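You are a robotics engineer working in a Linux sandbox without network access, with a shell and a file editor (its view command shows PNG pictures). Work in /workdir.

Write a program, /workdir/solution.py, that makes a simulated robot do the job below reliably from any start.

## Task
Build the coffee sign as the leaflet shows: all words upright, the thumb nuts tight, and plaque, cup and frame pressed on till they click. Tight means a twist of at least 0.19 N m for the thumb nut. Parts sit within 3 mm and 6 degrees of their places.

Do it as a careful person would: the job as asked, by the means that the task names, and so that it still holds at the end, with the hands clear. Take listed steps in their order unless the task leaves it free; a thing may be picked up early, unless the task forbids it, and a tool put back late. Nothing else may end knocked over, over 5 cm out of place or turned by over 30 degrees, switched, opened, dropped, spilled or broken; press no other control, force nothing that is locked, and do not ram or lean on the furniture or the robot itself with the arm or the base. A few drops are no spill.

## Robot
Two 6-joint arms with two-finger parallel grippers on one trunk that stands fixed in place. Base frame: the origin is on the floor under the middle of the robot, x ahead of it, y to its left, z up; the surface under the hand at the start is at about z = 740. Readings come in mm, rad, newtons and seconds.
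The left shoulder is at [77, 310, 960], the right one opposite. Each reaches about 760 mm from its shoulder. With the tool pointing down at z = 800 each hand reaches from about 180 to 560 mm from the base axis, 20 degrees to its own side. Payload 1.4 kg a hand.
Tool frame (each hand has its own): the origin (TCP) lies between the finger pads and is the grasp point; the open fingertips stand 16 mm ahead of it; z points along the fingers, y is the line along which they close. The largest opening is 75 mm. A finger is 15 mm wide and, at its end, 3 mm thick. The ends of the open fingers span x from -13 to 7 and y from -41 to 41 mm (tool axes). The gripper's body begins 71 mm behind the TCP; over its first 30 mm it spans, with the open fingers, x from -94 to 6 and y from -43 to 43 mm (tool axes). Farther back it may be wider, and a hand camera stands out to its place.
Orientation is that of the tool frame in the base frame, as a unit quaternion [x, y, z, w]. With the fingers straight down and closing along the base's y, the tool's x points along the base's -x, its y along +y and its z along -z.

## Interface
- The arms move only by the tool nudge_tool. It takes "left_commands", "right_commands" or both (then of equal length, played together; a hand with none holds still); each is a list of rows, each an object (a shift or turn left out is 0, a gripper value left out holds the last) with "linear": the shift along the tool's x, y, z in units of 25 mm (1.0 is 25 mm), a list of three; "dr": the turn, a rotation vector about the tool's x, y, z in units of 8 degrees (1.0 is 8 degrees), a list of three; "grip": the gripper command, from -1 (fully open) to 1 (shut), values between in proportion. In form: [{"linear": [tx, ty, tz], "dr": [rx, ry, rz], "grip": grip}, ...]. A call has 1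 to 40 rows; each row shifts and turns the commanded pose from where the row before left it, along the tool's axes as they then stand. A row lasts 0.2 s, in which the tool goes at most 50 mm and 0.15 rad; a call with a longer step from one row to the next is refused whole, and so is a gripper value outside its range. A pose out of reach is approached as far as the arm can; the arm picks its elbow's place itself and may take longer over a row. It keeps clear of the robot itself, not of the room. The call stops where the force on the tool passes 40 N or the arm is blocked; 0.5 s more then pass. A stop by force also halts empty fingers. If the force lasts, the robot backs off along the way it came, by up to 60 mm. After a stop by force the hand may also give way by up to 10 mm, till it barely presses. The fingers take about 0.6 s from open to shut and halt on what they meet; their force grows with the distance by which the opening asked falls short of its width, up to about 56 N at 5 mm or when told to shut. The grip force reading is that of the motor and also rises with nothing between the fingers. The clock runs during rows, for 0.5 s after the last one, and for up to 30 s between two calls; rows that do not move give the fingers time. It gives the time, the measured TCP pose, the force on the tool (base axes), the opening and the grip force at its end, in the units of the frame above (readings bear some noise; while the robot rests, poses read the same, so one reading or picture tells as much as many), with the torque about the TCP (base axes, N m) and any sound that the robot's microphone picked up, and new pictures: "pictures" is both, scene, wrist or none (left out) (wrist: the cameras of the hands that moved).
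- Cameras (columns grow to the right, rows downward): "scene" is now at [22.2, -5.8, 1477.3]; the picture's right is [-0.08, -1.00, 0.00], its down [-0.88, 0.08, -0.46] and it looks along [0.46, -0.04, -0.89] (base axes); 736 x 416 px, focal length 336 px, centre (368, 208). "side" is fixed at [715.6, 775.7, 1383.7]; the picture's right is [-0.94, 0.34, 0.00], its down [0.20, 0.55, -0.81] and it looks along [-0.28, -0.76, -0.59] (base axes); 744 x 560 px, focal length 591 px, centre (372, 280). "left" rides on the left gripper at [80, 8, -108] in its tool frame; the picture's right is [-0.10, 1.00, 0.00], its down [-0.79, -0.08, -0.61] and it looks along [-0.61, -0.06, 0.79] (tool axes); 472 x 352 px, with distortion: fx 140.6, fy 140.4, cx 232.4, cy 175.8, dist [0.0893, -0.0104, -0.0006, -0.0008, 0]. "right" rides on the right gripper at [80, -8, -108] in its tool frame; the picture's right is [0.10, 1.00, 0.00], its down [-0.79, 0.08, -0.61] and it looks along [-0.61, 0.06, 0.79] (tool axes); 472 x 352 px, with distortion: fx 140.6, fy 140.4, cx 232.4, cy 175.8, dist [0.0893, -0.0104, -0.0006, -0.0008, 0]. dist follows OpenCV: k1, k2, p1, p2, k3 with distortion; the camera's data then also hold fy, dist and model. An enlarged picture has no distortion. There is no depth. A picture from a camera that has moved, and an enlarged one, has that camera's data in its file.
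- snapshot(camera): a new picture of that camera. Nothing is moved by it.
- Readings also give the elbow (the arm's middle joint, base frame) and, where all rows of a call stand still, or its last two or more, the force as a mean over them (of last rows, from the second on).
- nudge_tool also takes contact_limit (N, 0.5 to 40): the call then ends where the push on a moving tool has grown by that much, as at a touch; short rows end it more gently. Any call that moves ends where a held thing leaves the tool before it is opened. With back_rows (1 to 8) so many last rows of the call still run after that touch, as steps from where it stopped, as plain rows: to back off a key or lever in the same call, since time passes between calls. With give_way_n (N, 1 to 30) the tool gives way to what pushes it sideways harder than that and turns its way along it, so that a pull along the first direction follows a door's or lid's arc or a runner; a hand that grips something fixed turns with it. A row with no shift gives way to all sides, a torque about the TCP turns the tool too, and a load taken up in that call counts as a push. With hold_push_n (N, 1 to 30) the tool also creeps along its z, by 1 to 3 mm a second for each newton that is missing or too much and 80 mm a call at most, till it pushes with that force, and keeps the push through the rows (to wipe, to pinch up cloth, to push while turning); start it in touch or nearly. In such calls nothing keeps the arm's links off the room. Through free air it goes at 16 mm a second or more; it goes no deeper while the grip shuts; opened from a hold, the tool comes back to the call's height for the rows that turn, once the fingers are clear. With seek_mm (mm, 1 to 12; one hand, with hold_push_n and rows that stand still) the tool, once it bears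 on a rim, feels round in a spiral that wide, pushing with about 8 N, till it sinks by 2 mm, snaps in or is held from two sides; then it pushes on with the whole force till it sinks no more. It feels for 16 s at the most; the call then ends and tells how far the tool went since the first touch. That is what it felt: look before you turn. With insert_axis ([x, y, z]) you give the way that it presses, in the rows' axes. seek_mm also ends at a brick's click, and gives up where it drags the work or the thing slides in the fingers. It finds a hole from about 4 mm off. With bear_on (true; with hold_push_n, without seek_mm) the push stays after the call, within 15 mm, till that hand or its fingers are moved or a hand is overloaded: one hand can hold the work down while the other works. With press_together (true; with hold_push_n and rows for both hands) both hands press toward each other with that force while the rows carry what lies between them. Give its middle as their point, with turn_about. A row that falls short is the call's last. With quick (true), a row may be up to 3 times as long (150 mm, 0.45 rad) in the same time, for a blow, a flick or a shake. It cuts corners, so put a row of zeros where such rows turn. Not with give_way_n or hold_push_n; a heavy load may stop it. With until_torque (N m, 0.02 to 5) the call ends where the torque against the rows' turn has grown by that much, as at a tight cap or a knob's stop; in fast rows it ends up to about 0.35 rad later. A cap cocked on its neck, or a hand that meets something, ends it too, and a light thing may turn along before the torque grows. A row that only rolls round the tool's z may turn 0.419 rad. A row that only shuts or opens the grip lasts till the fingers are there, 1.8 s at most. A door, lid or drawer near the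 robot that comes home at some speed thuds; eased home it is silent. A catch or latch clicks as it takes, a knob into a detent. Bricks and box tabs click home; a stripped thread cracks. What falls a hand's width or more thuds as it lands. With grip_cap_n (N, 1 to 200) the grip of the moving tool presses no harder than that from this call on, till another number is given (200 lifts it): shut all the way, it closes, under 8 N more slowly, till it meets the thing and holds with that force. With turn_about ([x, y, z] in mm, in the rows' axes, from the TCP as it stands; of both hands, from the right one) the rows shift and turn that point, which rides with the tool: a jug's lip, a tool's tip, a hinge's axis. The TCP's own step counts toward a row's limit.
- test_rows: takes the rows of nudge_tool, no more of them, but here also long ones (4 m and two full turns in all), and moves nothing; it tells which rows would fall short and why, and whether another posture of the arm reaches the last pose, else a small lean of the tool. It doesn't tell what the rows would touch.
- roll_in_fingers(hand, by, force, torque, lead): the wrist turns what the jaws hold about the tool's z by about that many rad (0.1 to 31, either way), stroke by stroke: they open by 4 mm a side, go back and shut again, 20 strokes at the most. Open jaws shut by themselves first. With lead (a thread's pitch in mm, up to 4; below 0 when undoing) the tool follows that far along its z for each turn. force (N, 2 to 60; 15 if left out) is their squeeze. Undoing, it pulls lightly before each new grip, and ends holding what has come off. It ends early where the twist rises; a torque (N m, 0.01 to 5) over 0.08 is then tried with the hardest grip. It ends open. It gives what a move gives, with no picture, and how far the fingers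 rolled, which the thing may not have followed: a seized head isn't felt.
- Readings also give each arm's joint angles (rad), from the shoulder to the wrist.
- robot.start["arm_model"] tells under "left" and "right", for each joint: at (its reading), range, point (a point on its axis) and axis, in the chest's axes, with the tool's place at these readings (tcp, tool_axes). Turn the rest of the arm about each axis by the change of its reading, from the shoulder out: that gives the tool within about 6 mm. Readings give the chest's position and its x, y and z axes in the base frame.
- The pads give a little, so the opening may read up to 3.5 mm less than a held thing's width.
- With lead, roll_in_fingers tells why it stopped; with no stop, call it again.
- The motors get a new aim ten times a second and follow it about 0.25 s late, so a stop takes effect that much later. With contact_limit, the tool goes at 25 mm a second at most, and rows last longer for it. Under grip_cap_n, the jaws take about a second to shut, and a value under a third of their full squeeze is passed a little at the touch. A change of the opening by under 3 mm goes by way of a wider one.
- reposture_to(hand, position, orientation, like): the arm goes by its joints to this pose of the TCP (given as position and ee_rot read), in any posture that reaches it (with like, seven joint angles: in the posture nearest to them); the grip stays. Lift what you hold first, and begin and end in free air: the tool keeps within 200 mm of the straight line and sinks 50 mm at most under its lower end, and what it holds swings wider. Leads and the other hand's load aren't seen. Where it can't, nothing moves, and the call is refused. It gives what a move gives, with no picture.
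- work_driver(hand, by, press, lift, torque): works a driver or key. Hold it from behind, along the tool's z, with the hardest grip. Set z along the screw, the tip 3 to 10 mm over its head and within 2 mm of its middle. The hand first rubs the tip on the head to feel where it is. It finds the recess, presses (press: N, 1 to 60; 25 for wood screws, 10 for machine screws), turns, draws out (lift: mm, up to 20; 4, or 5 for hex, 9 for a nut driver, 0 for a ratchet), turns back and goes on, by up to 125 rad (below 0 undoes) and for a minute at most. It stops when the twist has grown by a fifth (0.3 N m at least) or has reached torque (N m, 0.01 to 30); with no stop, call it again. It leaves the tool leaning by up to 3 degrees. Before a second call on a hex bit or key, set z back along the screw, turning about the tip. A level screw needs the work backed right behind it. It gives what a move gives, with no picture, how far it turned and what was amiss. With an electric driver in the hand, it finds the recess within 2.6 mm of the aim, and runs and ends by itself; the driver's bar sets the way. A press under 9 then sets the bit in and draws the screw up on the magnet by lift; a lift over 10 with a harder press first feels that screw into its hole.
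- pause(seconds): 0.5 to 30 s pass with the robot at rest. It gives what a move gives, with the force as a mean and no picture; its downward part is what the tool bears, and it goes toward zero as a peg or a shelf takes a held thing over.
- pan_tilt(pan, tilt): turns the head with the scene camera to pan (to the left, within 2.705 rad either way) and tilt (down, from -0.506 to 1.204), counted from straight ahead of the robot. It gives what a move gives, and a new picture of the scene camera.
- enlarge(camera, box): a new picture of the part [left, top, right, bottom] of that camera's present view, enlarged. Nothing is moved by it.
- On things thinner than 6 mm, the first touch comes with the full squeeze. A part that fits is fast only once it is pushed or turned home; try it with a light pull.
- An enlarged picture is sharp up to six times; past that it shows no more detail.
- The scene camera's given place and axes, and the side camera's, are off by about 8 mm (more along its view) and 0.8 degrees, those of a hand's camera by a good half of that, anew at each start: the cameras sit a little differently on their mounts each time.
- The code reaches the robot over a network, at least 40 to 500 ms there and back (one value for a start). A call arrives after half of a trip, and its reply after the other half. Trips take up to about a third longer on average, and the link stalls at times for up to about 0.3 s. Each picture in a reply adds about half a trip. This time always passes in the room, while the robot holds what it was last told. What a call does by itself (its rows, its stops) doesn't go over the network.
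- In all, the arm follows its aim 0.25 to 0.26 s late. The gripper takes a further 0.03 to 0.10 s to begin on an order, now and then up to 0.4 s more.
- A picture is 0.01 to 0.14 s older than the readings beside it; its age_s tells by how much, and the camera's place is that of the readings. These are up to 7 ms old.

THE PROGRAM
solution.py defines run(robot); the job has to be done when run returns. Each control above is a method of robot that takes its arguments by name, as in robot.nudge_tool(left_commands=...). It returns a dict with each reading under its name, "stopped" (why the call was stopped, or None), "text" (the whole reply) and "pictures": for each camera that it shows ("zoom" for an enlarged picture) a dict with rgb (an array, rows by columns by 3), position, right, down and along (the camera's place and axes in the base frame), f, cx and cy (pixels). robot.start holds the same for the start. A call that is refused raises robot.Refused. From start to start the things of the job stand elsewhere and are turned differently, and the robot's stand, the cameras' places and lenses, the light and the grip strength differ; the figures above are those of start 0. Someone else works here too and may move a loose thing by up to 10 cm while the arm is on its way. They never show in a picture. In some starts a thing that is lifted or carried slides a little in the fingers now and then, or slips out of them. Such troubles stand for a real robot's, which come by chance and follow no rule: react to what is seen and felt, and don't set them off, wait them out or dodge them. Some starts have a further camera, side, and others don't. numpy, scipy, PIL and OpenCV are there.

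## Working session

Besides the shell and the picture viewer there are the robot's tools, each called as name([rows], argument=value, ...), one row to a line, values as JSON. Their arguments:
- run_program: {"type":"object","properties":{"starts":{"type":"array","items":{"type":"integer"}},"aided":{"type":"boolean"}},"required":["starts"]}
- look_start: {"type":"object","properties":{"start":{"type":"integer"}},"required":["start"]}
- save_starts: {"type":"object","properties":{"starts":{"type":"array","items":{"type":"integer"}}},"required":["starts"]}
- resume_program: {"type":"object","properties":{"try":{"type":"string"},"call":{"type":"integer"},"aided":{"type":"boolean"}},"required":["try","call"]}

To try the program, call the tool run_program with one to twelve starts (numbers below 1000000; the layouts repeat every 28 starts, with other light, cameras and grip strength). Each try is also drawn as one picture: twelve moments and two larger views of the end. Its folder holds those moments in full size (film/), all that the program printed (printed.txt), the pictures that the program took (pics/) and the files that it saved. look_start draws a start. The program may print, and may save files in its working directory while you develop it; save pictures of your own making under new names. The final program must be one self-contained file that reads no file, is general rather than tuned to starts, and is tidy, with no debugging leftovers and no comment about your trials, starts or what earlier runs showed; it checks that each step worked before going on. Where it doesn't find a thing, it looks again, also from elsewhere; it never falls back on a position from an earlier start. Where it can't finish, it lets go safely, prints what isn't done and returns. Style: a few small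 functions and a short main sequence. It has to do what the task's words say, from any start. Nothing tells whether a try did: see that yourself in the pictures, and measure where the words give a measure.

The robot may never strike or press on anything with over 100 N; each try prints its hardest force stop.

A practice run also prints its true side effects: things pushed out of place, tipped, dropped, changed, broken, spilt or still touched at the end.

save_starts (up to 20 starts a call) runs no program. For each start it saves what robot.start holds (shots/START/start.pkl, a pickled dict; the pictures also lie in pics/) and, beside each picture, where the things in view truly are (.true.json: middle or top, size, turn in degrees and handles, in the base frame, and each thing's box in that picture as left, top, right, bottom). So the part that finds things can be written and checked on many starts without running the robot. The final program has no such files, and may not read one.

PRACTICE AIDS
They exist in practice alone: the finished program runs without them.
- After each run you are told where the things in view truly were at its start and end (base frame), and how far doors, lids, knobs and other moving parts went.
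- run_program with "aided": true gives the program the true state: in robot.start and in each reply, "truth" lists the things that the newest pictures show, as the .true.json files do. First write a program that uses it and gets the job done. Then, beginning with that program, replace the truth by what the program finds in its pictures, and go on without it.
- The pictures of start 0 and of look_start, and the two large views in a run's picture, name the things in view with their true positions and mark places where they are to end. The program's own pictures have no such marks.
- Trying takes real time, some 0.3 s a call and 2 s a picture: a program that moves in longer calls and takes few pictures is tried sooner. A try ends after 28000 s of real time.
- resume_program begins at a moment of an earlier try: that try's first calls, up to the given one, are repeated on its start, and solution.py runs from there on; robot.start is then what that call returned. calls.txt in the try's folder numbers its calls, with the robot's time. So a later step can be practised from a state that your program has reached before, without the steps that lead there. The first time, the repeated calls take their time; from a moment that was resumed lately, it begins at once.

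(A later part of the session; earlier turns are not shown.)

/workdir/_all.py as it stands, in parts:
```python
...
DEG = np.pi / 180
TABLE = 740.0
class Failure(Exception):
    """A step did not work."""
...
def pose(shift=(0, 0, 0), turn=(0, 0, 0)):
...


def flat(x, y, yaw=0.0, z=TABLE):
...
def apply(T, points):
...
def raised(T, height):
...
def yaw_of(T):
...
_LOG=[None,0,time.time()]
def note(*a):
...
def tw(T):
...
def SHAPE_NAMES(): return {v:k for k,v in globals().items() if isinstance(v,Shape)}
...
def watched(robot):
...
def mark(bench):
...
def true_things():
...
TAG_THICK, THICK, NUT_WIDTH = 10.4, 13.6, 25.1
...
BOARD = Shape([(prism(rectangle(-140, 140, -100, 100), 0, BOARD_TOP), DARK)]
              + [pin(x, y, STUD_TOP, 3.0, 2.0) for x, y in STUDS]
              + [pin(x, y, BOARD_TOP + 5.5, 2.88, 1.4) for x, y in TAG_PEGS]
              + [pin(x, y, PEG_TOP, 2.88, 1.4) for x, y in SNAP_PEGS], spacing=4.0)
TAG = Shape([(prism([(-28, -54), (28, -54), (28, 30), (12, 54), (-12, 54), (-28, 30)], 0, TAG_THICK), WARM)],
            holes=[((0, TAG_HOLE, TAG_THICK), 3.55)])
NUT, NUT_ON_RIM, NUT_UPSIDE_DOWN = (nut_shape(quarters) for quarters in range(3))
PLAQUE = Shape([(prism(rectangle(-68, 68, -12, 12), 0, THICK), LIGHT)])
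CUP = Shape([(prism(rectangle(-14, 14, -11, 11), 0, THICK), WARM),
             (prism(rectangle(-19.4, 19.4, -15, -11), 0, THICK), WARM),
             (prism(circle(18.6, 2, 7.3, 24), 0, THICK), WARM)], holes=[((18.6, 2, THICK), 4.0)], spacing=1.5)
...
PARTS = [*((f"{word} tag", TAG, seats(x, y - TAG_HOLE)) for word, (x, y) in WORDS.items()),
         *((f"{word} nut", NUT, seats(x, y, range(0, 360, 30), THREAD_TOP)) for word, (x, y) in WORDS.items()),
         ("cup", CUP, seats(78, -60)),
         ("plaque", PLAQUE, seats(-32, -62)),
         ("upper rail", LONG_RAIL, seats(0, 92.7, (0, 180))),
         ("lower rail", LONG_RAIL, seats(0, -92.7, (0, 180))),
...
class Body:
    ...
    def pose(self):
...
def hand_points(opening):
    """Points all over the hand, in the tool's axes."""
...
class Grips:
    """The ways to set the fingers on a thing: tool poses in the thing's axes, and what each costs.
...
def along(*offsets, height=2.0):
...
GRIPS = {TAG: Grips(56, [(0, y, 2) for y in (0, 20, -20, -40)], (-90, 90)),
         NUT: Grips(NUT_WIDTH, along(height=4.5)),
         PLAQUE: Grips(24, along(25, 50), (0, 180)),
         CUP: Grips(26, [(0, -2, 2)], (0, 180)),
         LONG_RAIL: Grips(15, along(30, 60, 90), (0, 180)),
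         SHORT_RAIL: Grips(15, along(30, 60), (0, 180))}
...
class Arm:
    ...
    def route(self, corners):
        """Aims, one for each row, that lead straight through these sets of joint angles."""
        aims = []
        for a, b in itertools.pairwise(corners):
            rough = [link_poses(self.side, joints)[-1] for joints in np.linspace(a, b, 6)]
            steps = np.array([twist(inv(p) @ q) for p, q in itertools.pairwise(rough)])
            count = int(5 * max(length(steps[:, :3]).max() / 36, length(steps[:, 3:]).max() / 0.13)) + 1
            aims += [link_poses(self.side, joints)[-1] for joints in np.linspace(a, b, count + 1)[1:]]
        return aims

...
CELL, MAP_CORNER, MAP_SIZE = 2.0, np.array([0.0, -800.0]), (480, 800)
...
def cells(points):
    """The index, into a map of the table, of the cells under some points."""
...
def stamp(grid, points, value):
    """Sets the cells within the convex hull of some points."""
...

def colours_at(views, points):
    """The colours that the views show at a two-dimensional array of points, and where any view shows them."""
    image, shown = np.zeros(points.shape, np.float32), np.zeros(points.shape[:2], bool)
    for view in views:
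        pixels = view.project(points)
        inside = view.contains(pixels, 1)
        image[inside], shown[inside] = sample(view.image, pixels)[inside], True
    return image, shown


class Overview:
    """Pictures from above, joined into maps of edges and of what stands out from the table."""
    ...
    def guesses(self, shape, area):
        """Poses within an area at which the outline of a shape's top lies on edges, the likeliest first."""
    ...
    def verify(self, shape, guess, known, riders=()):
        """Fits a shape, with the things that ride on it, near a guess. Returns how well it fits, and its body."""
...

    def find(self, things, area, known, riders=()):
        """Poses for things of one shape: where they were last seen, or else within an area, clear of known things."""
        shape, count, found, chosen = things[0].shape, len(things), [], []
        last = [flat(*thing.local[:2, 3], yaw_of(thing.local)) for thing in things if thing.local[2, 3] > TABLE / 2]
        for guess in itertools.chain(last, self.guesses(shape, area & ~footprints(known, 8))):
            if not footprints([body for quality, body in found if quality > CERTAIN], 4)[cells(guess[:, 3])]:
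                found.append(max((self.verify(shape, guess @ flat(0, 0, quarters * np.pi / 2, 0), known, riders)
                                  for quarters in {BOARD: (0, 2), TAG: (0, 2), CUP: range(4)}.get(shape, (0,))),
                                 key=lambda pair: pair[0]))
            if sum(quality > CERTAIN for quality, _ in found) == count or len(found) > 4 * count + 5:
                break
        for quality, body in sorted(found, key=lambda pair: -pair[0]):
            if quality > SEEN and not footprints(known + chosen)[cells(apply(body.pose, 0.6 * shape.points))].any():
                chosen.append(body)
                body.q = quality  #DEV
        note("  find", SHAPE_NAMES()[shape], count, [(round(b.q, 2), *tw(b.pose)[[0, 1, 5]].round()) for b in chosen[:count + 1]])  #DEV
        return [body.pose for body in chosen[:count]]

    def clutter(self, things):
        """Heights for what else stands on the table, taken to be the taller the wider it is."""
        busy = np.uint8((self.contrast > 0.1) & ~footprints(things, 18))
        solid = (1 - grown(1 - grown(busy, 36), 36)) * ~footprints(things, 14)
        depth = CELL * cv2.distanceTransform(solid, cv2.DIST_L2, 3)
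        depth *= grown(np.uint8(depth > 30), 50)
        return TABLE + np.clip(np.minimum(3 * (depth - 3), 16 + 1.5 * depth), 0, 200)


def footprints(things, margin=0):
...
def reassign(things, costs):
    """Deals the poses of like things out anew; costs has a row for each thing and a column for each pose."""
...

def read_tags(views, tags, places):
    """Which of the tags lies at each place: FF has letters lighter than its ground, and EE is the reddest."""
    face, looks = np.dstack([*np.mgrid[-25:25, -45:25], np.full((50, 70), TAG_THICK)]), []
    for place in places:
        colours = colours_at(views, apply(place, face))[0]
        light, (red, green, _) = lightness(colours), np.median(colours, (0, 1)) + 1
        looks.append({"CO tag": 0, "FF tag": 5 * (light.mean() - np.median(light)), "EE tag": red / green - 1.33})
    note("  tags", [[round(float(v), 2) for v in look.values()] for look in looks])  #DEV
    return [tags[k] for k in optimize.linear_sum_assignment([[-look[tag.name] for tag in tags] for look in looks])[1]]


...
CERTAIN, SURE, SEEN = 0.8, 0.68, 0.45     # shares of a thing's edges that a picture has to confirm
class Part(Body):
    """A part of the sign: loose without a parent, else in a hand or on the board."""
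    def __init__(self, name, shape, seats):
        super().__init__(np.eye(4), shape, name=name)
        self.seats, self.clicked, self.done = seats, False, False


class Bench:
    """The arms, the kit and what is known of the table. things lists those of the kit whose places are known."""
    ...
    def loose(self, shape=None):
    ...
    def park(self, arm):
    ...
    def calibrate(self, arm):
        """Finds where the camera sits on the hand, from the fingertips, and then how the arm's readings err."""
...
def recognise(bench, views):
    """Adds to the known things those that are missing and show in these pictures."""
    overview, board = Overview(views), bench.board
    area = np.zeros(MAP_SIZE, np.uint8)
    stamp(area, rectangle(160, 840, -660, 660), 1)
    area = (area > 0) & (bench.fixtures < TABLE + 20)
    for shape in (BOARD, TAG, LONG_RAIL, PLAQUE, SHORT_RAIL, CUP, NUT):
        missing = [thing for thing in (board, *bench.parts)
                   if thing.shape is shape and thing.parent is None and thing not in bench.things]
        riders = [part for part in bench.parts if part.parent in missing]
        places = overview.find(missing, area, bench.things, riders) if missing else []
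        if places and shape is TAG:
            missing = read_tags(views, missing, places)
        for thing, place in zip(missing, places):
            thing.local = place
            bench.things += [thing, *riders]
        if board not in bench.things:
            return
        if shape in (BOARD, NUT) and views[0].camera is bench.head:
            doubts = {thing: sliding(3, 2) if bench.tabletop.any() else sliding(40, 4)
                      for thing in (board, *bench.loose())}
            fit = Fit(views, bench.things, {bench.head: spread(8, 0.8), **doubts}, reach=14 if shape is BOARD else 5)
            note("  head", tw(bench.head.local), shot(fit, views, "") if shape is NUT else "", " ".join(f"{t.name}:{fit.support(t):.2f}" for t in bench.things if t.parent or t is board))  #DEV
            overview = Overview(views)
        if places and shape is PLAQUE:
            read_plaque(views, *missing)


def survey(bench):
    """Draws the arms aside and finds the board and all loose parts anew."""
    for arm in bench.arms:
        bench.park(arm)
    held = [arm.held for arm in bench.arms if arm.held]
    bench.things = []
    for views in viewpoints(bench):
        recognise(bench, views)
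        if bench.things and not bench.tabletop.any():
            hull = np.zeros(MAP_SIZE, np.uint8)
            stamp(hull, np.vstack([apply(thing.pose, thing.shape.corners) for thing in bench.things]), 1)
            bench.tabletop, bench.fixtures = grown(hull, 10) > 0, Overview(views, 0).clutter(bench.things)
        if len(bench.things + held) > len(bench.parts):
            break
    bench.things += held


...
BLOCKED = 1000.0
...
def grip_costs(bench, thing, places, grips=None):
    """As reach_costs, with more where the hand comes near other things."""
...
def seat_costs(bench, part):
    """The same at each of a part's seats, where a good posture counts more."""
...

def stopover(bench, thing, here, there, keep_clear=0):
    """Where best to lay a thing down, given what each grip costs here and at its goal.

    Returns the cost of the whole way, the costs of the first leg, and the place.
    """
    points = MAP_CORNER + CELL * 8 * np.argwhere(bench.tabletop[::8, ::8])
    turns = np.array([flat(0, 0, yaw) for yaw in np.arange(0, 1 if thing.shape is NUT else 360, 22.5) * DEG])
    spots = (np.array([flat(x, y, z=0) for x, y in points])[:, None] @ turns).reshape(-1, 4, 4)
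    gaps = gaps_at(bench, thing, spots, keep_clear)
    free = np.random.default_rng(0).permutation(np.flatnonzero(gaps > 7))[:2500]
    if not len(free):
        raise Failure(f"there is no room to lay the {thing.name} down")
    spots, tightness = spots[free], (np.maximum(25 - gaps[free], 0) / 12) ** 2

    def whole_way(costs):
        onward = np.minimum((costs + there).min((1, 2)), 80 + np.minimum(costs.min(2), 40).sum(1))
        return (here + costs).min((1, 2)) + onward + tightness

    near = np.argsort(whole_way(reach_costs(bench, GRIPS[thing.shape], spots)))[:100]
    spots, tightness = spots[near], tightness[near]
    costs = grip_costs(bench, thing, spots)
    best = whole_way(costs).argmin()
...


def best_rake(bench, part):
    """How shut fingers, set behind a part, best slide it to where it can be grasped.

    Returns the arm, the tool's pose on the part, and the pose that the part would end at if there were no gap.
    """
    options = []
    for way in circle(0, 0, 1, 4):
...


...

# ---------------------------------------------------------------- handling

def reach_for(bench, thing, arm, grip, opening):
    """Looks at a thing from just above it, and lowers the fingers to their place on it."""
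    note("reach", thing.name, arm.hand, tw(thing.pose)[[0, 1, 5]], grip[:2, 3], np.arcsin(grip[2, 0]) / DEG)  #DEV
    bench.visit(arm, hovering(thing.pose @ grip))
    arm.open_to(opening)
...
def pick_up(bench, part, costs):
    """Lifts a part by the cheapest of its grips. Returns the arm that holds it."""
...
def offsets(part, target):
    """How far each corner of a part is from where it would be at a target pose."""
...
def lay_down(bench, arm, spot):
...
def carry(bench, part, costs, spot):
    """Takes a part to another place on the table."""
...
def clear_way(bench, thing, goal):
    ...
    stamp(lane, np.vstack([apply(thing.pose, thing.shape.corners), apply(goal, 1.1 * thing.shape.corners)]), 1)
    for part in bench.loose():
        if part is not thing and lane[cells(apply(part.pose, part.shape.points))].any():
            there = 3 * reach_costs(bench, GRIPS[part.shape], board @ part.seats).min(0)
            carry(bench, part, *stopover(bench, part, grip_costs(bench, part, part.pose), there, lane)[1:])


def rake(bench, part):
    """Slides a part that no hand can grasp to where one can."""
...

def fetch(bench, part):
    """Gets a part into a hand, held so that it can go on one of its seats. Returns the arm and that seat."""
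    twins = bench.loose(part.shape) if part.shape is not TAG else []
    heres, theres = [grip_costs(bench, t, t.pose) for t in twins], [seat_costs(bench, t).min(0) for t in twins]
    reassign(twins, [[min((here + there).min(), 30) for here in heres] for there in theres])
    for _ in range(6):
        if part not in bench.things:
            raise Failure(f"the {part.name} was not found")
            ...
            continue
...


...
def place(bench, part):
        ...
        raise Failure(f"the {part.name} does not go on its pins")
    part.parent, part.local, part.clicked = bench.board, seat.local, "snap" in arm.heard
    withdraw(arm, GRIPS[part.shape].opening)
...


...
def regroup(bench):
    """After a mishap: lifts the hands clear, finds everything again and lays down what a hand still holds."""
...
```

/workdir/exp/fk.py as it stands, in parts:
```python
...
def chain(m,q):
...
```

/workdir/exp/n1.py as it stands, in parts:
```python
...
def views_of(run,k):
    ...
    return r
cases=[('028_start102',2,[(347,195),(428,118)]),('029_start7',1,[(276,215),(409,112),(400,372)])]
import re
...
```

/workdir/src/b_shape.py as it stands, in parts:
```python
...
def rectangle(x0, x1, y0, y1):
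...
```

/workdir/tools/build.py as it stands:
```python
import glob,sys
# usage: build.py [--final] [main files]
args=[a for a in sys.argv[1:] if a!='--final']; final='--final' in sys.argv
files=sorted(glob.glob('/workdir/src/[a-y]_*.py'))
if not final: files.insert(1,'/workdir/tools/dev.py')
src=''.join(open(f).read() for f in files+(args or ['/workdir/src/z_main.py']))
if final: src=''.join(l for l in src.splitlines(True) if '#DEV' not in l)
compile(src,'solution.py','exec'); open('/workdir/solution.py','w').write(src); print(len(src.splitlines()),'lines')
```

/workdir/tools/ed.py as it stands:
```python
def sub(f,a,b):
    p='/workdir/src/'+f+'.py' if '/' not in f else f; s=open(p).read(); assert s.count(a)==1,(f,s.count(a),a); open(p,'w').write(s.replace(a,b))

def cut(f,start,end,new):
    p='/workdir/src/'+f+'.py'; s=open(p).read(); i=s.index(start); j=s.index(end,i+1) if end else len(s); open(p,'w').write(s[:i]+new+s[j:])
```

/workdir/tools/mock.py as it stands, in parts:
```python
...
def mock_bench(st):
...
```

```bash
cd /workdir && python3 - <<'E'
exec(open('tools/ed.py').read())
sub('i_find','''def colours_at(''','''# What a guess at a shape may turn out to be: the shape, a further turn in degrees, and an allowance for faint edges.
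READINGS = {BOARD: [(BOARD, 0, 0), (BOARD, 180, 0)],
            TAG: [(TAG, 0, 0), (TAG, 180, 0)],
            CUP: [(CUP, yaw, 0) for yaw in range(0, 360, 90)],
            NUT: [(NUT, 0, 0), (NUT_UPSIDE_DOWN, 0, 0.08), *((NUT_ON_RIM, yaw, -0.04) for yaw in range(0, 360, 20))]}


def colours_at(''')
cut('i_find','    def find(','    def clutter','''    def identify(self, shape, guess, known, riders):
        """The best of the readings of a guess: its quality and its body."""
        trials = [(*self.verify(form, guess @ flat(0, 0, yaw * DEG, 0), known, riders), allowance)
                  for form, yaw, allowance in READINGS.get(shape, [(shape, 0, 0)])]
        return max(((quality + allowance, body) for quality, body, allowance in trials), key=lambda pair: pair[0])

    def find(self, things, area, known, riders=()):
        """Bodies for things of one shape: where they were last seen, or else within an area, clear of known things."""
        shape, count, found, chosen = things[0].shape, len(things), [], []
        last = [flat(*thing.local[:2, 3], yaw_of(thing.local)) for thing in things if thing.local[2, 3] > TABLE / 2]
        for guess in itertools.chain(last, self.guesses(shape, area & ~footprints(known, 8))):
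            if not footprints([body for quality, body in found if quality > CERTAIN], 4)[cells(guess[:, 3])]:
                found.append(self.identify(shape, guess, known, riders))
            if sum(quality > CERTAIN for quality, _ in found) == count or len(found) > 4 * count + 5:
                break
        for quality, body in sorted(found, key=lambda pair: -pair[0]):
            if quality > SEEN and not footprints(known + chosen)[cells(apply(body.pose, 0.6 * body.shape.points))].any():
                chosen.append(body)
                body.q = quality  #DEV
        note("  find", count, [(SHAPE_NAMES()[b.shape], round(b.q, 2), *tw(b.pose)[[0, 1, 5]].round()) for b in chosen[:count + 1]])  #DEV
        return chosen[:count]

''')
sub('i_find','def read_tags(views, tags, places):','def read_tags(views, tags, bodies):')
sub('i_find','Which of the tags lies at each place:','Which of the tags each body is:')
sub('i_find','''    for place in places:
        colours = colours_at(views, apply(place, face))[0]''','''    for body in bodies:
        colours = colours_at(views, apply(body.pose, face))[0]''')
sub('l_survey','''        places = overview.find(missing, area, bench.things, riders) if missing else []
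        if places and shape is TAG:
            missing = read_tags(views, missing, places)
        for thing, place in zip(missing, places):
            thing.local = place
''','''        found = overview.find(missing, area, bench.things, riders) if missing else []
        if found and shape is TAG:
            missing = read_tags(views, missing, found)
        for thing, body in zip(missing, found):
            thing.local, thing.shape = body.pose, body.shape
''')
sub('l_survey','if places and shape is PLAQUE','if found and shape is PLAQUE')
sub('l_survey','''    bench.things = []
''','''    for part in bench.loose():
        part.shape = part.upright
    bench.things = []
''')
sub('k_bench','self.seats, self.clicked, self.done = seats, False, False','self.upright, self.seats, self.clicked, self.done = shape, seats, False, False')
sub('f_kin','''         PLAQUE: Grips(24,''','''         NUT_ON_RIM: Grips(NUT_WIDTH, [(0, -2, 8)], (-90, 90), leans=(32, 20, 0, -20, -37, -50)),
         NUT_UPSIDE_DOWN: Grips(NUT_WIDTH, along(), leans=(28, 12, 0, -20, -37, -48)),
         PLAQUE: Grips(24,''')
sub('m_plan','def stopover(bench, thing, here, there, keep_clear=0):','def stopover(bench, thing, here, there, keep_clear=0, tipped=np.eye(4)):')
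sub('m_plan','Where best to lay a thing down, given','Where best to lay a thing down, flat or tipped, given')
sub('m_plan','[:, None] @ turns).reshape','[:, None] @ (turns @ tipped)).reshape')
sub('p_act','''def fetch(''','''def roll_over(bench, nut):
    """Rolls a tumbled nut back by a quarter turn, about the line between the pads; makes room for that first."""
    tipped = pose(turn=(-78 * DEG, 0, 0))
    tipped = raised(tipped, -apply(tipped, nut.shape.corners)[:, 2].min())
    there = BLOCKED * np.array([abs(tool[0, 1]) < 0.99 or apply(tool, hand_points(NUT_WIDTH))[:, 2].min() < 1
                                for tool in tipped @ GRIPS[nut.shape].poses])
    here = grip_costs(bench, nut, nut.pose)
    note("roll", SHAPE_NAMES()[nut.shape], here.min(), (here + there).min())  #DEV
    if (here + there).min() > 10:
        return carry(bench, nut, *stopover(bench, nut, here, there)[1:])
    _, costs, spot = stopover(bench, nut, here + there, there, tipped=tipped)
    lay_down(bench, pick_up(bench, nut, costs), spot)
    survey(bench)


def fetch(''')
sub('p_act','''            rake(bench, part)
            continue
''','''            rake(bench, part)
            continue
        if part.shape is not part.upright:
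            roll_over(bench, part)
            continue
''')
sub('p_act','''    twins = bench.loose(part.shape) if part.shape is not TAG else []
    heres, theres = [grip_costs(bench, t, t.pose) for t in twins], [seat_costs(bench, t).min(0) for t in twins]
    reassign(twins, [[min((here + there).min(), 30) for here in heres] for there in theres])
    for _ in range(6):
''','''    twins = bench.loose(part.shape) if part.shape is not TAG else []
    heres, theres = [grip_costs(bench, t, t.pose) for t in twins], [seat_costs(bench, t).min(0) for t in twins]
    reassign(twins, [[min((here + there).min(), 30) for here in heres] for there in theres])
    for _ in range(9):
''')
sub('g_arm','''        aims = []
        for a, b in itertools.pairwise(corners):''','''        aims, pace = [], 20 if self.held else 36
        for a, b in itertools.pairwise(corners):''')
sub('g_arm','.max() / 36,','.max() / pace,')
sub('r_build','''    part.parent, part.local, part.clicked = bench''','''    if offsets(part, seat.pose)[:, 2].max() < -4 and part.shape is NUT:
        raise Failure(f"the {part.name} does not catch the thread")
    part.parent, part.local, part.clicked = bench''')
E
cat > exp/n2.py <<'E'
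import sys; B=sys.argv[1:]; sys.argv=['x']; exec(open('/workdir/exp/n1.py').read())
for run,k in [('028_start102',2),('029_start7',1),('029_start7',5)]:
    b,views=views_of(run,k); ov=Overview(views); area = np.zeros(MAP_SIZE, np.uint8); stamp(area, rectangle(160, 840, -660, 660), 1); area=(area>0)&(b.fixtures<TABLE+20)
    nuts=[Part(*p) for p in PARTS[3:6]][:2 if '102' in run else 3]; known=[t for t in b.things if t.shape is not NUT or t.parent]
    print([tw(g)[:2] for g in ov.guesses(NUT,area&~footprints(known,8))][:14])
    t=time.time(); ov.find(nuts,area,known); print(time.time()-t)
E
OMP_NUM_THREADS=1 python3 exp/n2.py
```

```text
[array([350., 196.]), array([430., 118.]), array([ 518., -440.]), array([ 524., -424.]), array([ 662., -418.]), array([ 542., -496.]), array([ 422., -538.]), array([328., 210.]), array([588., 396.]), array([ 582., -468.]), array([402., 140.]), array([ 564., -482.]), array([ 628., -436.]), array([336.,  12.])]
  find 2 [('NUT', 0.9, 430.0, 119.0, 168.0), ('NUT_UPSIDE_DOWN', 0.82, 351.0, 197.0, 1.0)]
1.9626479148864746
[array([408., 372.]), array([280., 214.]), array([352., -42.]), array([332.,  70.]), array([232., 208.]), array([348., -24.]), array([334.,  52.]), array([344.,   6.]), array([ 548., -506.]), array([338.,  34.]), array([232., 234.]), array([264., 414.]), array([416., 116.]), array([ 364., -500.])]
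  find 3 [('NUT', 0.91, 409.0, 372.0, 14.0), ('NUT_ON_RIM', 0.8, 282.0, 217.0, -15.0), ('NUT_ON_RIM', 0.76, 415.0, 111.0, -154.0), ('NUT', 0.48, 347.0, -20.0, 19.0)]
11.85947299003601
[array([408., 372.]), array([280., 214.]), array([352., -42.]), array([332.,  70.]), array([232., 208.]), array([348., -24.]), array([334.,  52.]), array([344.,   6.]), array([ 548., -506.]), array([338.,  34.]), array([232., 234.]), array([264., 414.]), array([416., 116.]), array([ 364., -500.])]
  find 3 [('NUT', 0.9, 409.0, 372.0, 15.0), ('NUT_ON_RIM', 0.79, 282.0, 217.0, -15.0), ('NUT_ON_RIM', 0.76, 415.0, 111.0, -155.0), ('NUT', 0.49, 343.0, 1.0, 99.0)]
11.445937871932983
```

```bash
cd /workdir && python3 - <<'E'
exec(open('tools/ed.py').read())
sub('p_act','tipped = pose(turn=(-78 * DEG, 0, 0))','tipped = pose(turn=(ROLL, 0, 0))')
sub('p_act','''- handling

''','''- handling

ROLL = -78 * DEG    # as near to a quarter turn as the hand gets without touching the table


''')
sub('i_find','4 * count + 5','4 * count + 8')
E
cat > exp/m15.py <<'E'
def run(robot):
    global ROLL
    robot=watched(robot); bench=Bench(robot); survey(bench)
    for arm in reversed(bench.arms): bench.calibrate(arm)
    mark(bench); nuts=bench.parts[3:6]
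    def show(w):
        print(w,[(SHAPE_NAMES()[n.shape][3:],*n.pose[:2,3].round().astype(int)) for n in nuts if n.shape is not NUT and n in bench.things],'truth',[(t['tilt'],*t['centre'][:2]) for t in true_things() if abs(t.get('tilt',0))>3]); mark(bench)
    def do(w,n):
        try: roll_over(bench,n)
        except Failure as e: print('fail',e); regroup(bench)
        show(w)
    for k in (0,2):
        ROLL=-78*DEG
        for _ in range(2):
            if all(n.shape is NUT for n in nuts): do('up>rim',sorted(nuts,key=lambda n:n.pose[0,3])[k//2])
        ROLL=78*DEG
        for _ in range(2):
            for n in nuts:
                if n.shape is NUT_ON_RIM: do('rim>over',n); break
        ROLL=-78*DEG
        for _ in range(5):
            for n in nuts:
                if n.shape is not NUT: do('back',n); break
E
python3 tools/build.py exp/m15.py; cat tools/mock.py | head -40; cat exp/t9.py
```

```text
1624 lines
class Fake:
    Refused=KeyError
    def __init__(s,st):
        s.start=pickle.load(open(f'/workdir/shots/{st%28}/start.pkl','rb')); s.r={k:v for k,v in s.start.items() if k!='pictures'}; s.n=0; s.rows=0; s.worst=9; s.turn={}
        s.T={h:pose(s.r[h+'_position'],Rotation.from_quat(s.r[h+'_ee_rot']).as_rotvec()) for h in('left','right')}; s.g={'left':None,'right':None}
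    def near(s,h,m=4):
        tip=apply(s.T[h],(1,0,11)); return [t for t in s.bench.things if any((f@np.r_[apply(inv(t.pose),tip),1]).max()<m for f in t.shape.faces)]
    def nudge_tool(s,**kw):
        s.n+=1; s.r=dict(s.r,stopped=None,text='')
        for h,side in(('left',1),('right',-1)):
            arm=s.bench.arms[side<0]; T0=s.T[h]; g=s.g[h] or (s.near(h,25)[-1] if s.r[h+'_opening']==0 and T0[2,3]<761 and h+'_commands' in kw and s.near(h,25) else None)
            for row in kw.get(h+'_commands',[]):
                s.rows+=1; l=np.array(row.get('linear',[0,0,0]))*25; r=np.array(row.get('dr',[0,0,0]))*8*DEG; assert length(l)<50 and length(r)<.15,(l,r)
                s.T[h]=s.T[h]@pose(l,r); s.worst=min(s.worst,leeway(joints_for(side,s.T[h])))
                if 'grip' in row:
                    w=(1-row['grip'])*37.5; s.g[h]=None
                    if w==0 and s.r[h+'_opening']>1 and s.near(h): s.g[h]=t=s.near(h)[-1]; w=GRIPS[t.shape].width if t.shape in GRIPS else 5
                    s.r[h+'_opening']=w
            s.r[h+'_position']=s.T[h][:3,3]; s.r[h+'_ee_rot']=Rotation.from_matrix(s.T[h][:3,:3]).as_quat(); s.r[h+'_ft_force']=[0,0,0]; s.r[h+'_ft_torque']=[0,0,0]
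            if arm.held:
                z=(s.T[h]@arm.held.local)[2,3]-TABLE; d=(31 if arm.held.shape is NUT else 14)-z
                if d>0 and footprints([s.bench.board])[cells(s.T[h][:,3])]: s.r[h+'_ft_force']=[0,0,d*2]; s.r['text']='heard: snap'*(arm.held.shape not in(TAG,NUT)); s.r[h+'_position']=s.T[h][:3,3]+(0,0,d)
            elif g and g.parent is None: d=(s.T[h]-T0)[:2,3]; g.local=pose((*(d-(0 if s.g[h] or length(d)<15 else 15*unit(d))),0))@g.local
            elif g and g.shape is NUT:
                s.turn[g]=s.turn.get(g,0)+(1-yaw_of(s.T[h]@inv(T0)))%6.2832-1; g.local=g.local.copy(); g.local[2,3]=31-s.turn[g]/6.28; s.r[h+'_ft_torque']=[0,0,.5*(s.turn[g]>38)]
                if s.turn[g]>38 and 'until_torque' in kw: s.r['stopped']='torque'; s.T[h]=T0; s.r[h+'_position']=T0[:3,3]; s.r[h+'_ee_rot']=Rotation.from_matrix(T0[:3,:3]).as_quat()
        return s.r
class FakeFit:
    def support(s,b): return 1
    quality=support
def mock_bench(st):
    r=Fake(st); b=r.bench=Bench(r); tr=truth(st); np.random.default_rng(st).shuffle(tr)
    for p in [b.board,*b.parts]:
        t=[t for t in tr if t.shape is p.shape][0]; tr.remove(t); p.local=t.local; b.things.append(p)
    g=np.zeros(MAP_SIZE,np.uint8); stamp(g,np.vstack([apply(t.pose,t.shape.corners) for t in b.things]),1); b.tabletop=grown(g,10)>0
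    b.looks=0
    def look(*a,**k): b.looks+=1; return FakeFit()
    b.look=look
    return b
exec(open('/workdir/tools/lib.py').read()); exec(open('/workdir/tools/mock.py').read()); exec(open('/workdir/src/z_main.py').read())
import io,re; Bench.calibrate=lambda b,a:0
def survey(b):
    for a in b.arms: b.park(a)
for s in map(int,sys.argv[1:]):
    _LOG[0]=io.StringIO(); t0=time.time(); b=mock_bench(s); build(b); L=_LOG[0].getvalue(); open(f'/tmp/mock{s}.txt','w').write(L)
    print(s,'done',sum(p.done for p in b.parts),'calls',b.robot.n,'looks',b.looks,'worst',round(b.robot.worst,2),'puts',re.findall(r'^put (\w+ ?\w*)',L,re.M),'drag',re.findall('^rake.*',L,re.M),'lean',min(map(float,re.findall(r'^reach.* (\S+)$',L,re.M))),re.findall(r'^tighten \w+ nut (\w)\w+ (\d+).0 (\S+)',L,re.M),round(time.time()-t0),flush=True)
```

```bash
cd /workdir && cat > exp/n3.py <<'E'
exec(open('/workdir/tools/lib.py').read()); exec(open('/workdir/tools/mock.py').read())
def survey(b):
    for a in b.arms: b.park(a)
for s in (0,22):
  for sh in (NUT,NUT_ON_RIM,NUT_UPSIDE_DOWN):
    for k in (3,4,5):
        import io; _LOG[0]=io.StringIO(); b=mock_bench(s); n=b.parts[k]; n.shape=sh
        try:
            roll_over(b,n)
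            if n.pose[2,2]>.9: roll_over(b,n)
        except Failure as e: note('reach FAIL',e)
        print(s,' ; '.join(l for l in _LOG[0].getvalue().splitlines() if l.startswith(('roll','reach','put'))).replace('  ',' ')[:230],round(b.robot.worst,2))
E
OMP_NUM_THREADS=1 python3 exp/n3.py
```

```text
0 roll sh 0.0 1.25 ; reach CO nut left [394. 359. 174.] [-0.  -6.05] 28.0 ; put CO nut [ 320. -208.  0.] 0.07
0 roll sh 0.0 1.67 ; reach FF nut left [ 373. 140. -177.] [-0.  -6.05] 28.0 ; put FF nut [ 320. -208.  0.] 0.07
0 roll sh 3.63 1000.0 ; reach EE nut left [714. 333. -5.] [-6.92 0. ] -44.0 ; put EE nut [ 368. -160.  0.] ; roll sh 0.0 1.25 ; reach EE nut right [ 368. -160.  0.] [-0.  -6.05] 28.0 ; put EE nut [ 352. -416.  0.] 0.07
0 roll sh 0.0 1.64 ; reach CO nut left [394. 359. 174.] [ 0.  -8.68] 32.0 ; put CO nut [320. -64. -18.9] 0.07
0 roll sh 0.0 1.85 ; reach FF nut left [ 373. 140. -177.] [ 0.  -8.68] 32.0 ; put FF nut [560.  320.  109.34] 0.07
0 roll sh 1000.0 1000.0 ; reach FAIL no hand can get at the EE nut 9
0 roll sh 0.0 1.25 ; reach CO nut left [394. 359. 174.] [-0.  -6.05] 28.0 ; put CO nut [656.  352.  109.34] 0.07
0 roll sh 0.0 1.67 ; reach FF nut left [ 373. 140. -177.] [-0.  -6.05] 28.0 ; put FF nut [384. 160.  18.9] 0.07
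0 roll sh 3.69 1000.0 ; reach EE nut left [714. 333. -5.] [-7.51 0. ] -48.0 ; put EE nut [320. -48. -67.5] ; roll sh 0.0 1.25 ; reach EE nut left [320. -48. -67.5] [-0.  -6.05] 28.0 ; put EE nut [592. 288.  92.3] 0.07
22 roll sh 0.0 2.22 ; reach CO nut left [375. 359. 136.] [-0.  -6.05] 28.0 ; put CO nut [528. 176.  0.] 0.16
22 roll sh 0.0 3.1 ; reach FF nut left [525. 228. -97.] [-0.  -6.92] -44.0 ; put FF nut [496. 192.  0.] 0.16
22 roll sh 3.1 3.1 ; reach EE nut left [673. 476. -90.] [-0.  -6.92] -44.0 ; put EE nut [480. 192.  0.] 0.16
22 roll sh 0.0 3.94 ; reach CO nut left [375. 359. 136.] [ 0.  -8.68] 32.0 ; put CO nut [464. 352.  92.3] 0.07
22 roll sh 0.64 4.0 ; reach FF nut left [525. 228. -97.] [-0.  -9.78] -50.0 ; put FF nut [528.  288.  125.35] 0.16
22 roll sh 4.0 4.0 ; reach EE nut left [673. 476. -90.] [-0.  -9.78] -50.0 ; put EE nut [432. 336.  18.9] 0.16
22 roll sh 0.0 2.22 ; reach CO nut left [375. 359. 136.] [-0.  -6.05] 28.0 ; put CO nut [560.  304.  37.69] 0.16
22 roll sh 0.0 3.69 ; reach FF nut left [525. 228. -97.] [-0.  -7.51] -48.0 ; put FF nut [416.  320.  125.35] 0.16
22 roll sh 3.69 3.69 ; reach EE nut left [673. 476. -90.] [-0.  -7.51] -48.0 ; put EE nut [448. 336.  18.9] 0.16
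```

run_program(starts=[2,7,18,23], aided=true)

```text
start 2: the program ran to its end; ended at 720 s after 332 calls; force stops 0; side effects: none; picture: runs/030_start2/film.png
truly, at the start (base frame, mm): sign board middle [534.0, -1.0, 758.0], turned -89.0 degrees; letter tag middle [535.0, 211.0, 745.0], turned -75.0 degrees; letter tag middle [657.0, 428.0, 745.0], turned -61.0 degrees; letter tag middle [576.0, 296.0, 745.0], turned -91.0 degrees; long frame rail middle [576.0, -185.0, 747.0], turned 3.0 degrees; short frame rail middle [607.0, -342.0, 747.0], turned 73.0 degrees; long frame rail middle [560.0, -262.0, 747.0], turned -5.0 degrees; short frame rail middle [422.0, -348.0, 747.0], turned -108.0 degrees; word plaque middle [355.0, 144.0, 747.0], turned -106.0 degrees; cup ornament middle [386.0, -166.0, 747.0], turned 136.0 degrees; thumb nut middle [369.0, 295.0, 747.0], turned 90.0 degrees; thumb nut middle [421.0, 229.0, 747.0], turned -23.0 degrees; thumb nut middle [346.0, 373.0, 747.0], turned 66.0 degrees; partition wall middle [431.0, -493.0, 783.0], turned -90.0 degrees; end wall middle [486.0, -493.0, 787.0], turned -90.0 degrees; porch railing middle [431.0, -607.0, 767.0], turned -90.0 degrees
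truly, at the end (base frame, mm): sign board middle [534.0, -1.0, 758.0], turned -89.0 degrees; letter tag middle [535.0, 211.0, 745.0], turned -75.0 degrees; letter tag middle [657.0, 428.0, 745.0], turned -61.0 degrees; letter tag middle [576.0, 296.0, 745.0], turned -91.0 degrees; long frame rail middle [576.0, -185.0, 747.0], turned 3.0 degrees; short frame rail middle [607.0, -342.0, 747.0], turned 73.0 degrees; long frame rail middle [560.0, -262.0, 747.0], turned -5.0 degrees; short frame rail middle [422.0, -348.0, 747.0], turned -108.0 degrees; word plaque middle [355.0, 144.0, 747.0], turned -106.0 degrees; cup ornament middle [386.0, -166.0, 747.0], turned 136.0 degrees; thumb nut middle [369.0, 295.0, 747.0], turned 90.0 degrees; thumb nut middle [453.0, 358.0, 747.0], turned -46.0 degrees; thumb nut middle [377.0, 42.0, 747.0], turned 0.0 degrees; partition wall middle [431.0, -493.0, 783.0], turned -90.0 degrees; porch railing middle [431.0, -607.0, 767.0], turned -90.0 degrees; model bed middle [381.0, -725.0, 758.0], turned -95.0 degrees
up>rim [('_ON_RIM', 382, -102)] truth [(90, 380.0, -109.0)]
rim>over [('_UPSIDE_DOWN', 384, -253)] truth []
back [('_ON_RIM', 371, -23)] truth [(90, 365.0, -31.0)]
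back [('_ON_RIM', 384, -241)] truth [(90, 379.0, -248.0)]
back [] truth []
up>rim [] truth []
up>rim [('_ON_RIM', 560, -356)] truth [(90, 557.0, -362.0)]
rim>over [('_ON_RIM', 368, -18)] truth [(90, 361.0, -26.0)]
rim>over [('_UPSIDE_DOWN', 391, -246)] truth [(180, 386.0, -254.0)]
back [('_ON_RIM', 359, -86)] truth [(90, 353.0, -95.0)]
back [('_ON_RIM', 385, -271)] truth [(90, 381.0, -280.0)]
back [] truth []

start 7: the program ran to its end; ended at 563 s after 262 calls; force stops 0; side effects: none; picture: runs/030_start7/film.png
truly, at the start (base frame, mm): sign board middle [500.0, -37.0, 758.0], turned -91.0 degrees; letter tag middle [556.0, 177.0, 745.0], turned -94.0 degrees; letter tag middle [556.0, 366.0, 745.0], turned -86.0 degrees; letter tag middle [552.0, 265.0, 745.0], turned -94.0 degrees; long frame rail middle [484.0, -231.0, 747.0], turned 4.0 degrees; short frame rail middle [294.0, -127.0, 747.0], turned -13.0 degrees; long frame rail middle [484.0, -330.0, 747.0], turned -21.0 degrees; short frame rail middle [556.0, -460.0, 747.0], turned 85.0 degrees; word plaque middle [336.0, 45.0, 747.0], turned 100.0 degrees; cup ornament middle [259.0, 41.0, 747.0], turned -178.0 degrees; thumb nut middle [418.0, 358.0, 747.0], turned 159.0 degrees; thumb nut middle [302.0, 225.0, 747.0], turned -23.0 degrees; thumb nut middle [421.0, 141.0, 747.0], turned -23.0 degrees; partition wall middle [381.0, -543.0, 783.0], turned -90.0 degrees; end wall middle [436.0, -543.0, 787.0], turned -90.0 degrees; leaflet middle [754.0, -34.0, 873.0], turned -91.0 degrees
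truly, at the end (base frame, mm): sign board middle [500.0, -37.0, 758.0], turned -91.0 degrees; letter tag middle [556.0, 177.0, 745.0], turned -94.0 degrees; letter tag middle [556.0, 366.0, 745.0], turned -86.0 degrees; letter tag middle [552.0, 265.0, 745.0], turned -94.0 degrees; long frame rail middle [484.0, -231.0, 747.0], turned 4.0 degrees; short frame rail middle [289.0, -126.0, 747.0], turned -15.0 degrees; long frame rail middle [484.0, -330.0, 747.0], turned -21.0 degrees; short frame rail middle [556.0, -460.0, 747.0], turned 85.0 degrees; word plaque middle [336.0, 45.0, 747.0], turned 100.0 degrees; cup ornament middle [259.0, 41.0, 747.0], turned -178.0 degrees; thumb nut middle [418.0, 358.0, 747.0], turned 159.0 degrees; thumb nut middle [309.0, -131.0, 747.0], turned -160.0 degrees; thumb nut middle [421.0, 141.0, 747.0], turned -23.0 degrees; partition wall middle [381.0, -543.0, 783.0], turned -90.0 degrees; end wall middle [436.0, -543.0, 787.0], turned -90.0 degrees; porch railing middle [381.0, -657.0, 767.0], turned -90.0 degrees
up>rim [('_ON_RIM', 354, 170)] truth [(90, 356.0, 179.0)]
rim>over [('_UPSIDE_DOWN', 282, 115)] truth [(180, 283.0, 123.0)]
back [('_ON_RIM', 457, 157)] truth [(90, 456.0, 163.0)]
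back [('_UPSIDE_DOWN', 442, 293)] truth [(180, 442.0, 302.0)]
back [('_UPSIDE_DOWN', 368, 256)] truth [(180, 369.0, 265.0)]
back [('_ON_RIM', 437, 214)] truth [(90, 438.0, 223.0)]
back [('_ON_RIM', 401, 273)] truth [(90, 401.0, 281.0)]
rim>over [('_UPSIDE_DOWN', 448, 269)] truth [(180, 447.0, 278.0)]
fail the FF nut slipped out of the fingers
back [] truth []

start 18: the program ran to its end; ended at 784 s after 325 calls; force stops 0; side effects: none; picture: runs/030_start18/film.png
truly, at the start (base frame, mm): sign board middle [547.0, -78.0, 758.0], turned -94.0 degrees; letter tag middle [596.0, 122.0, 745.0], turned -83.0 degrees; letter tag middle [395.0, 322.0, 745.0], turned -118.0 degrees; letter tag middle [612.0, 206.0, 745.0], turned -92.0 degrees; long frame rail middle [515.0, -281.0, 747.0], turned 5.0 degrees; short frame rail middle [492.0, -380.0, 747.0], turned -94.0 degrees; long frame rail middle [464.0, -328.0, 747.0], turned -2.0 degrees; short frame rail middle [610.0, -472.0, 747.0], turned 123.0 degrees; word plaque middle [375.0, 9.0, 747.0], turned 58.0 degrees; cup ornament middle [346.0, -223.0, 747.0], turned 19.0 degrees; thumb nut middle [347.0, 223.0, 747.0], turned -155.0 degrees; thumb nut middle [427.0, 118.0, 747.0], turned 144.0 degrees; thumb nut middle [359.0, 169.0, 747.0], turned -110.0 degrees; partition wall middle [431.0, -593.0, 783.0], turned -90.0 degrees; end wall middle [486.0, -593.0, 787.0], turned -90.0 degrees
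truly, at the end (base frame, mm): sign board middle [547.0, -78.0, 758.0], turned -94.0 degrees; letter tag middle [596.0, 122.0, 745.0], turned -83.0 degrees; letter tag middle [395.0, 322.0, 745.0], turned -118.0 degrees; letter tag middle [612.0, 206.0, 745.0], turned -92.0 degrees; long frame rail middle [515.0, -281.0, 747.0], turned 5.0 degrees; short frame rail middle [492.0, -380.0, 747.0], turned -94.0 degrees; long frame rail middle [464.0, -328.0, 747.0], turned -2.0 degrees; short frame rail middle [610.0, -472.0, 747.0], turned 123.0 degrees; word plaque middle [375.0, 9.0, 747.0], turned 58.0 degrees; cup ornament middle [346.0, -223.0, 747.0], turned 19.0 degrees; thumb nut middle [406.0, 198.0, 747.0], turned -165.0 degrees; thumb nut middle [427.0, 118.0, 747.0], turned 144.0 degrees; thumb nut middle [392.0, -61.0, 747.0], turned -67.0 degrees; partition wall middle [431.0, -593.0, 783.0], turned -90.0 degrees; end wall middle [486.0, -593.0, 787.0], turned -90.0 degrees; porch railing middle [431.0, -707.0, 767.0], turned -90.0 degrees
up>rim [] truth []
up>rim [('_ON_RIM', 495, 201)] truth [(90, 500.0, 190.0)]
rim>over [('_ON_RIM', 480, 144)] truth [(90, 484.0, 134.0)]
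rim>over [('_UPSIDE_DOWN', 392, -87)] truth []
back [('_ON_RIM', 547, -459)] truth [(90, 547.0, -465.0)]
back [('_UPSIDE_DOWN', 374, -66)] truth [(180, 376.0, -76.0)]
back [('_UPSIDE_DOWN', 352, -110)] truth []
back [('_ON_RIM', 414, -19)] truth [(90, 413.0, -30.0)]
back [('_UPSIDE_DOWN', 460, 264)] truth [(180, 463.0, 253.0)]
back [('_ON_RIM', 489, 209)] truth [(90, 492.0, 198.0)]
back [('_ON_RIM', 448, 178)] truth [(90, 451.0, 167.0)]
back [] truth []

start 23: the program ran to its end; ended at 819 s after 378 calls; force stops 0; side effects: none; picture: runs/030_start23/film.png
truly, at the start (base frame, mm): sign board middle [482.0, -75.0, 758.0], turned -89.0 degrees; letter tag middle [491.0, 127.0, 745.0], turned -95.0 degrees; letter tag middle [675.0, 247.0, 745.0], turned 95.0 degrees; letter tag middle [509.0, 254.0, 745.0], turned -101.0 degrees; long frame rail middle [470.0, -283.0, 747.0], turned -2.0 degrees; short frame rail middle [509.0, -398.0, 747.0], turned -83.0 degrees; long frame rail middle [546.0, -339.0, 747.0], turned -179.0 degrees; short frame rail middle [496.0, -478.0, 747.0], turned -99.0 degrees; word plaque middle [326.0, -55.0, 747.0], turned -76.0 degrees; cup ornament middle [287.0, -246.0, 747.0], turned 164.0 degrees; thumb nut middle [379.0, 125.0, 747.0], turned 23.0 degrees; thumb nut middle [387.0, 266.0, 747.0], turned 147.0 degrees; thumb nut middle [319.0, 69.0, 747.0], turned -70.0 degrees
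truly, at the end (base frame, mm): sign board middle [482.0, -75.0, 758.0], turned -89.0 degrees; letter tag middle [491.0, 127.0, 745.0], turned -95.0 degrees; letter tag middle [675.0, 247.0, 745.0], turned 95.0 degrees; letter tag middle [509.0, 254.0, 745.0], turned -101.0 degrees; long frame rail middle [470.0, -283.0, 747.0], turned -2.0 degrees; short frame rail middle [509.0, -398.0, 747.0], turned -83.0 degrees; long frame rail middle [546.0, -339.0, 747.0], turned -179.0 degrees; short frame rail middle [496.0, -478.0, 747.0], turned -99.0 degrees; word plaque middle [326.0, -55.0, 747.0], turned -76.0 degrees; cup ornament middle [287.0, -246.0, 747.0], turned 164.0 degrees; thumb nut middle [365.0, 95.0, 747.0], turned -21.0 degrees; thumb nut middle [387.0, 266.0, 747.0], turned 147.0 degrees; thumb nut middle [325.0, -194.0, 747.0], turned 0.0 degrees; partition wall middle [381.0, -593.0, 783.0], turned -90.0 degrees; end wall middle [436.0, -593.0, 787.0], turned -90.0 degrees; porch railing middle [381.0, -707.0, 767.0], turned -90.0 degrees
up>rim [] truth []
up>rim [('_ON_RIM', 395, -424)] truth [(90, 386.0, -413.0)]
rim>over [('_ON_RIM', 319, -190)] truth [(90, 308.0, -179.0)]
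rim>over [('_UPSIDE_DOWN', 380, 118)] truth [(180, 365.0, 129.0)]
back [('_ON_RIM', 594, 137)] truth [(90, 577.0, 152.0)]
back [('_UPSIDE_DOWN', 356, 75)] truth []
back [('_ON_RIM', 404, -423)] truth [(90, 394.0, -411.0)]
back [] truth []
up>rim [('_ON_RIM', 397, -424)] truth [(90, 387.0, -412.0)]
rim>over [('_ON_RIM', 320, -159)] truth [(90, 308.0, -148.0)]
rim>over [('_UPSIDE_DOWN', 428, 197)] truth [(180, 412.0, 208.0)]
back [('_UPSIDE_DOWN', 416, 175)] truth [(180, 400.0, 186.0)]
back [('_ON_RIM', 368, 134)] truth [(90, 352.0, 145.0)]
back [] truth []
```

```bash
cd /workdir && cp -r src bak/src_030 && wc -l src/* && ls runs | tail -8 && cat exp/m15.py
```

```text
   81 src/a_geom.py
   81 src/b_shape.py
   57 src/c_kit.py
  230 src/d_fit.py
  103 src/f_kin.py
  150 src/g_arm.py
   36 src/h_map.py
  133 src/i_find.py
  130 src/k_bench.py
   60 src/l_survey.py
   99 src/m_plan.py
  192 src/p_act.py
  188 src/r_build.py
   19 src/z_main.py
 1559 total
029_start18
029_start2
029_start23
029_start7
030_start18
030_start2
030_start23
030_start7
def run(robot):
    global ROLL
    robot=watched(robot); bench=Bench(robot); survey(bench)
    for arm in reversed(bench.arms): bench.calibrate(arm)
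    mark(bench); nuts=bench.parts[3:6]
    def show(w):
        print(w,[(SHAPE_NAMES()[n.shape][3:],*n.pose[:2,3].round().astype(int)) for n in nuts if n.shape is not NUT and n in bench.things],'truth',[(t['tilt'],*t['centre'][:2]) for t in true_things() if abs(t.get('tilt',0))>3]); mark(bench)
    def do(w,n):
        try: roll_over(bench,n)
        except Failure as e: print('fail',e); regroup(bench)
        show(w)
    for k in (0,2):
        ROLL=-78*DEG
        for _ in range(2):
            if all(n.shape is NUT for n in nuts): do('up>rim',sorted(nuts,key=lambda n:n.pose[0,3])[k//2])
        ROLL=78*DEG
        for _ in range(2):
            for n in nuts:
                if n.shape is NUT_ON_RIM: do('rim>over',n); break
        ROLL=-78*DEG
        for _ in range(5):
            for n in nuts:
                if n.shape is not NUT: do('back',n); break
```

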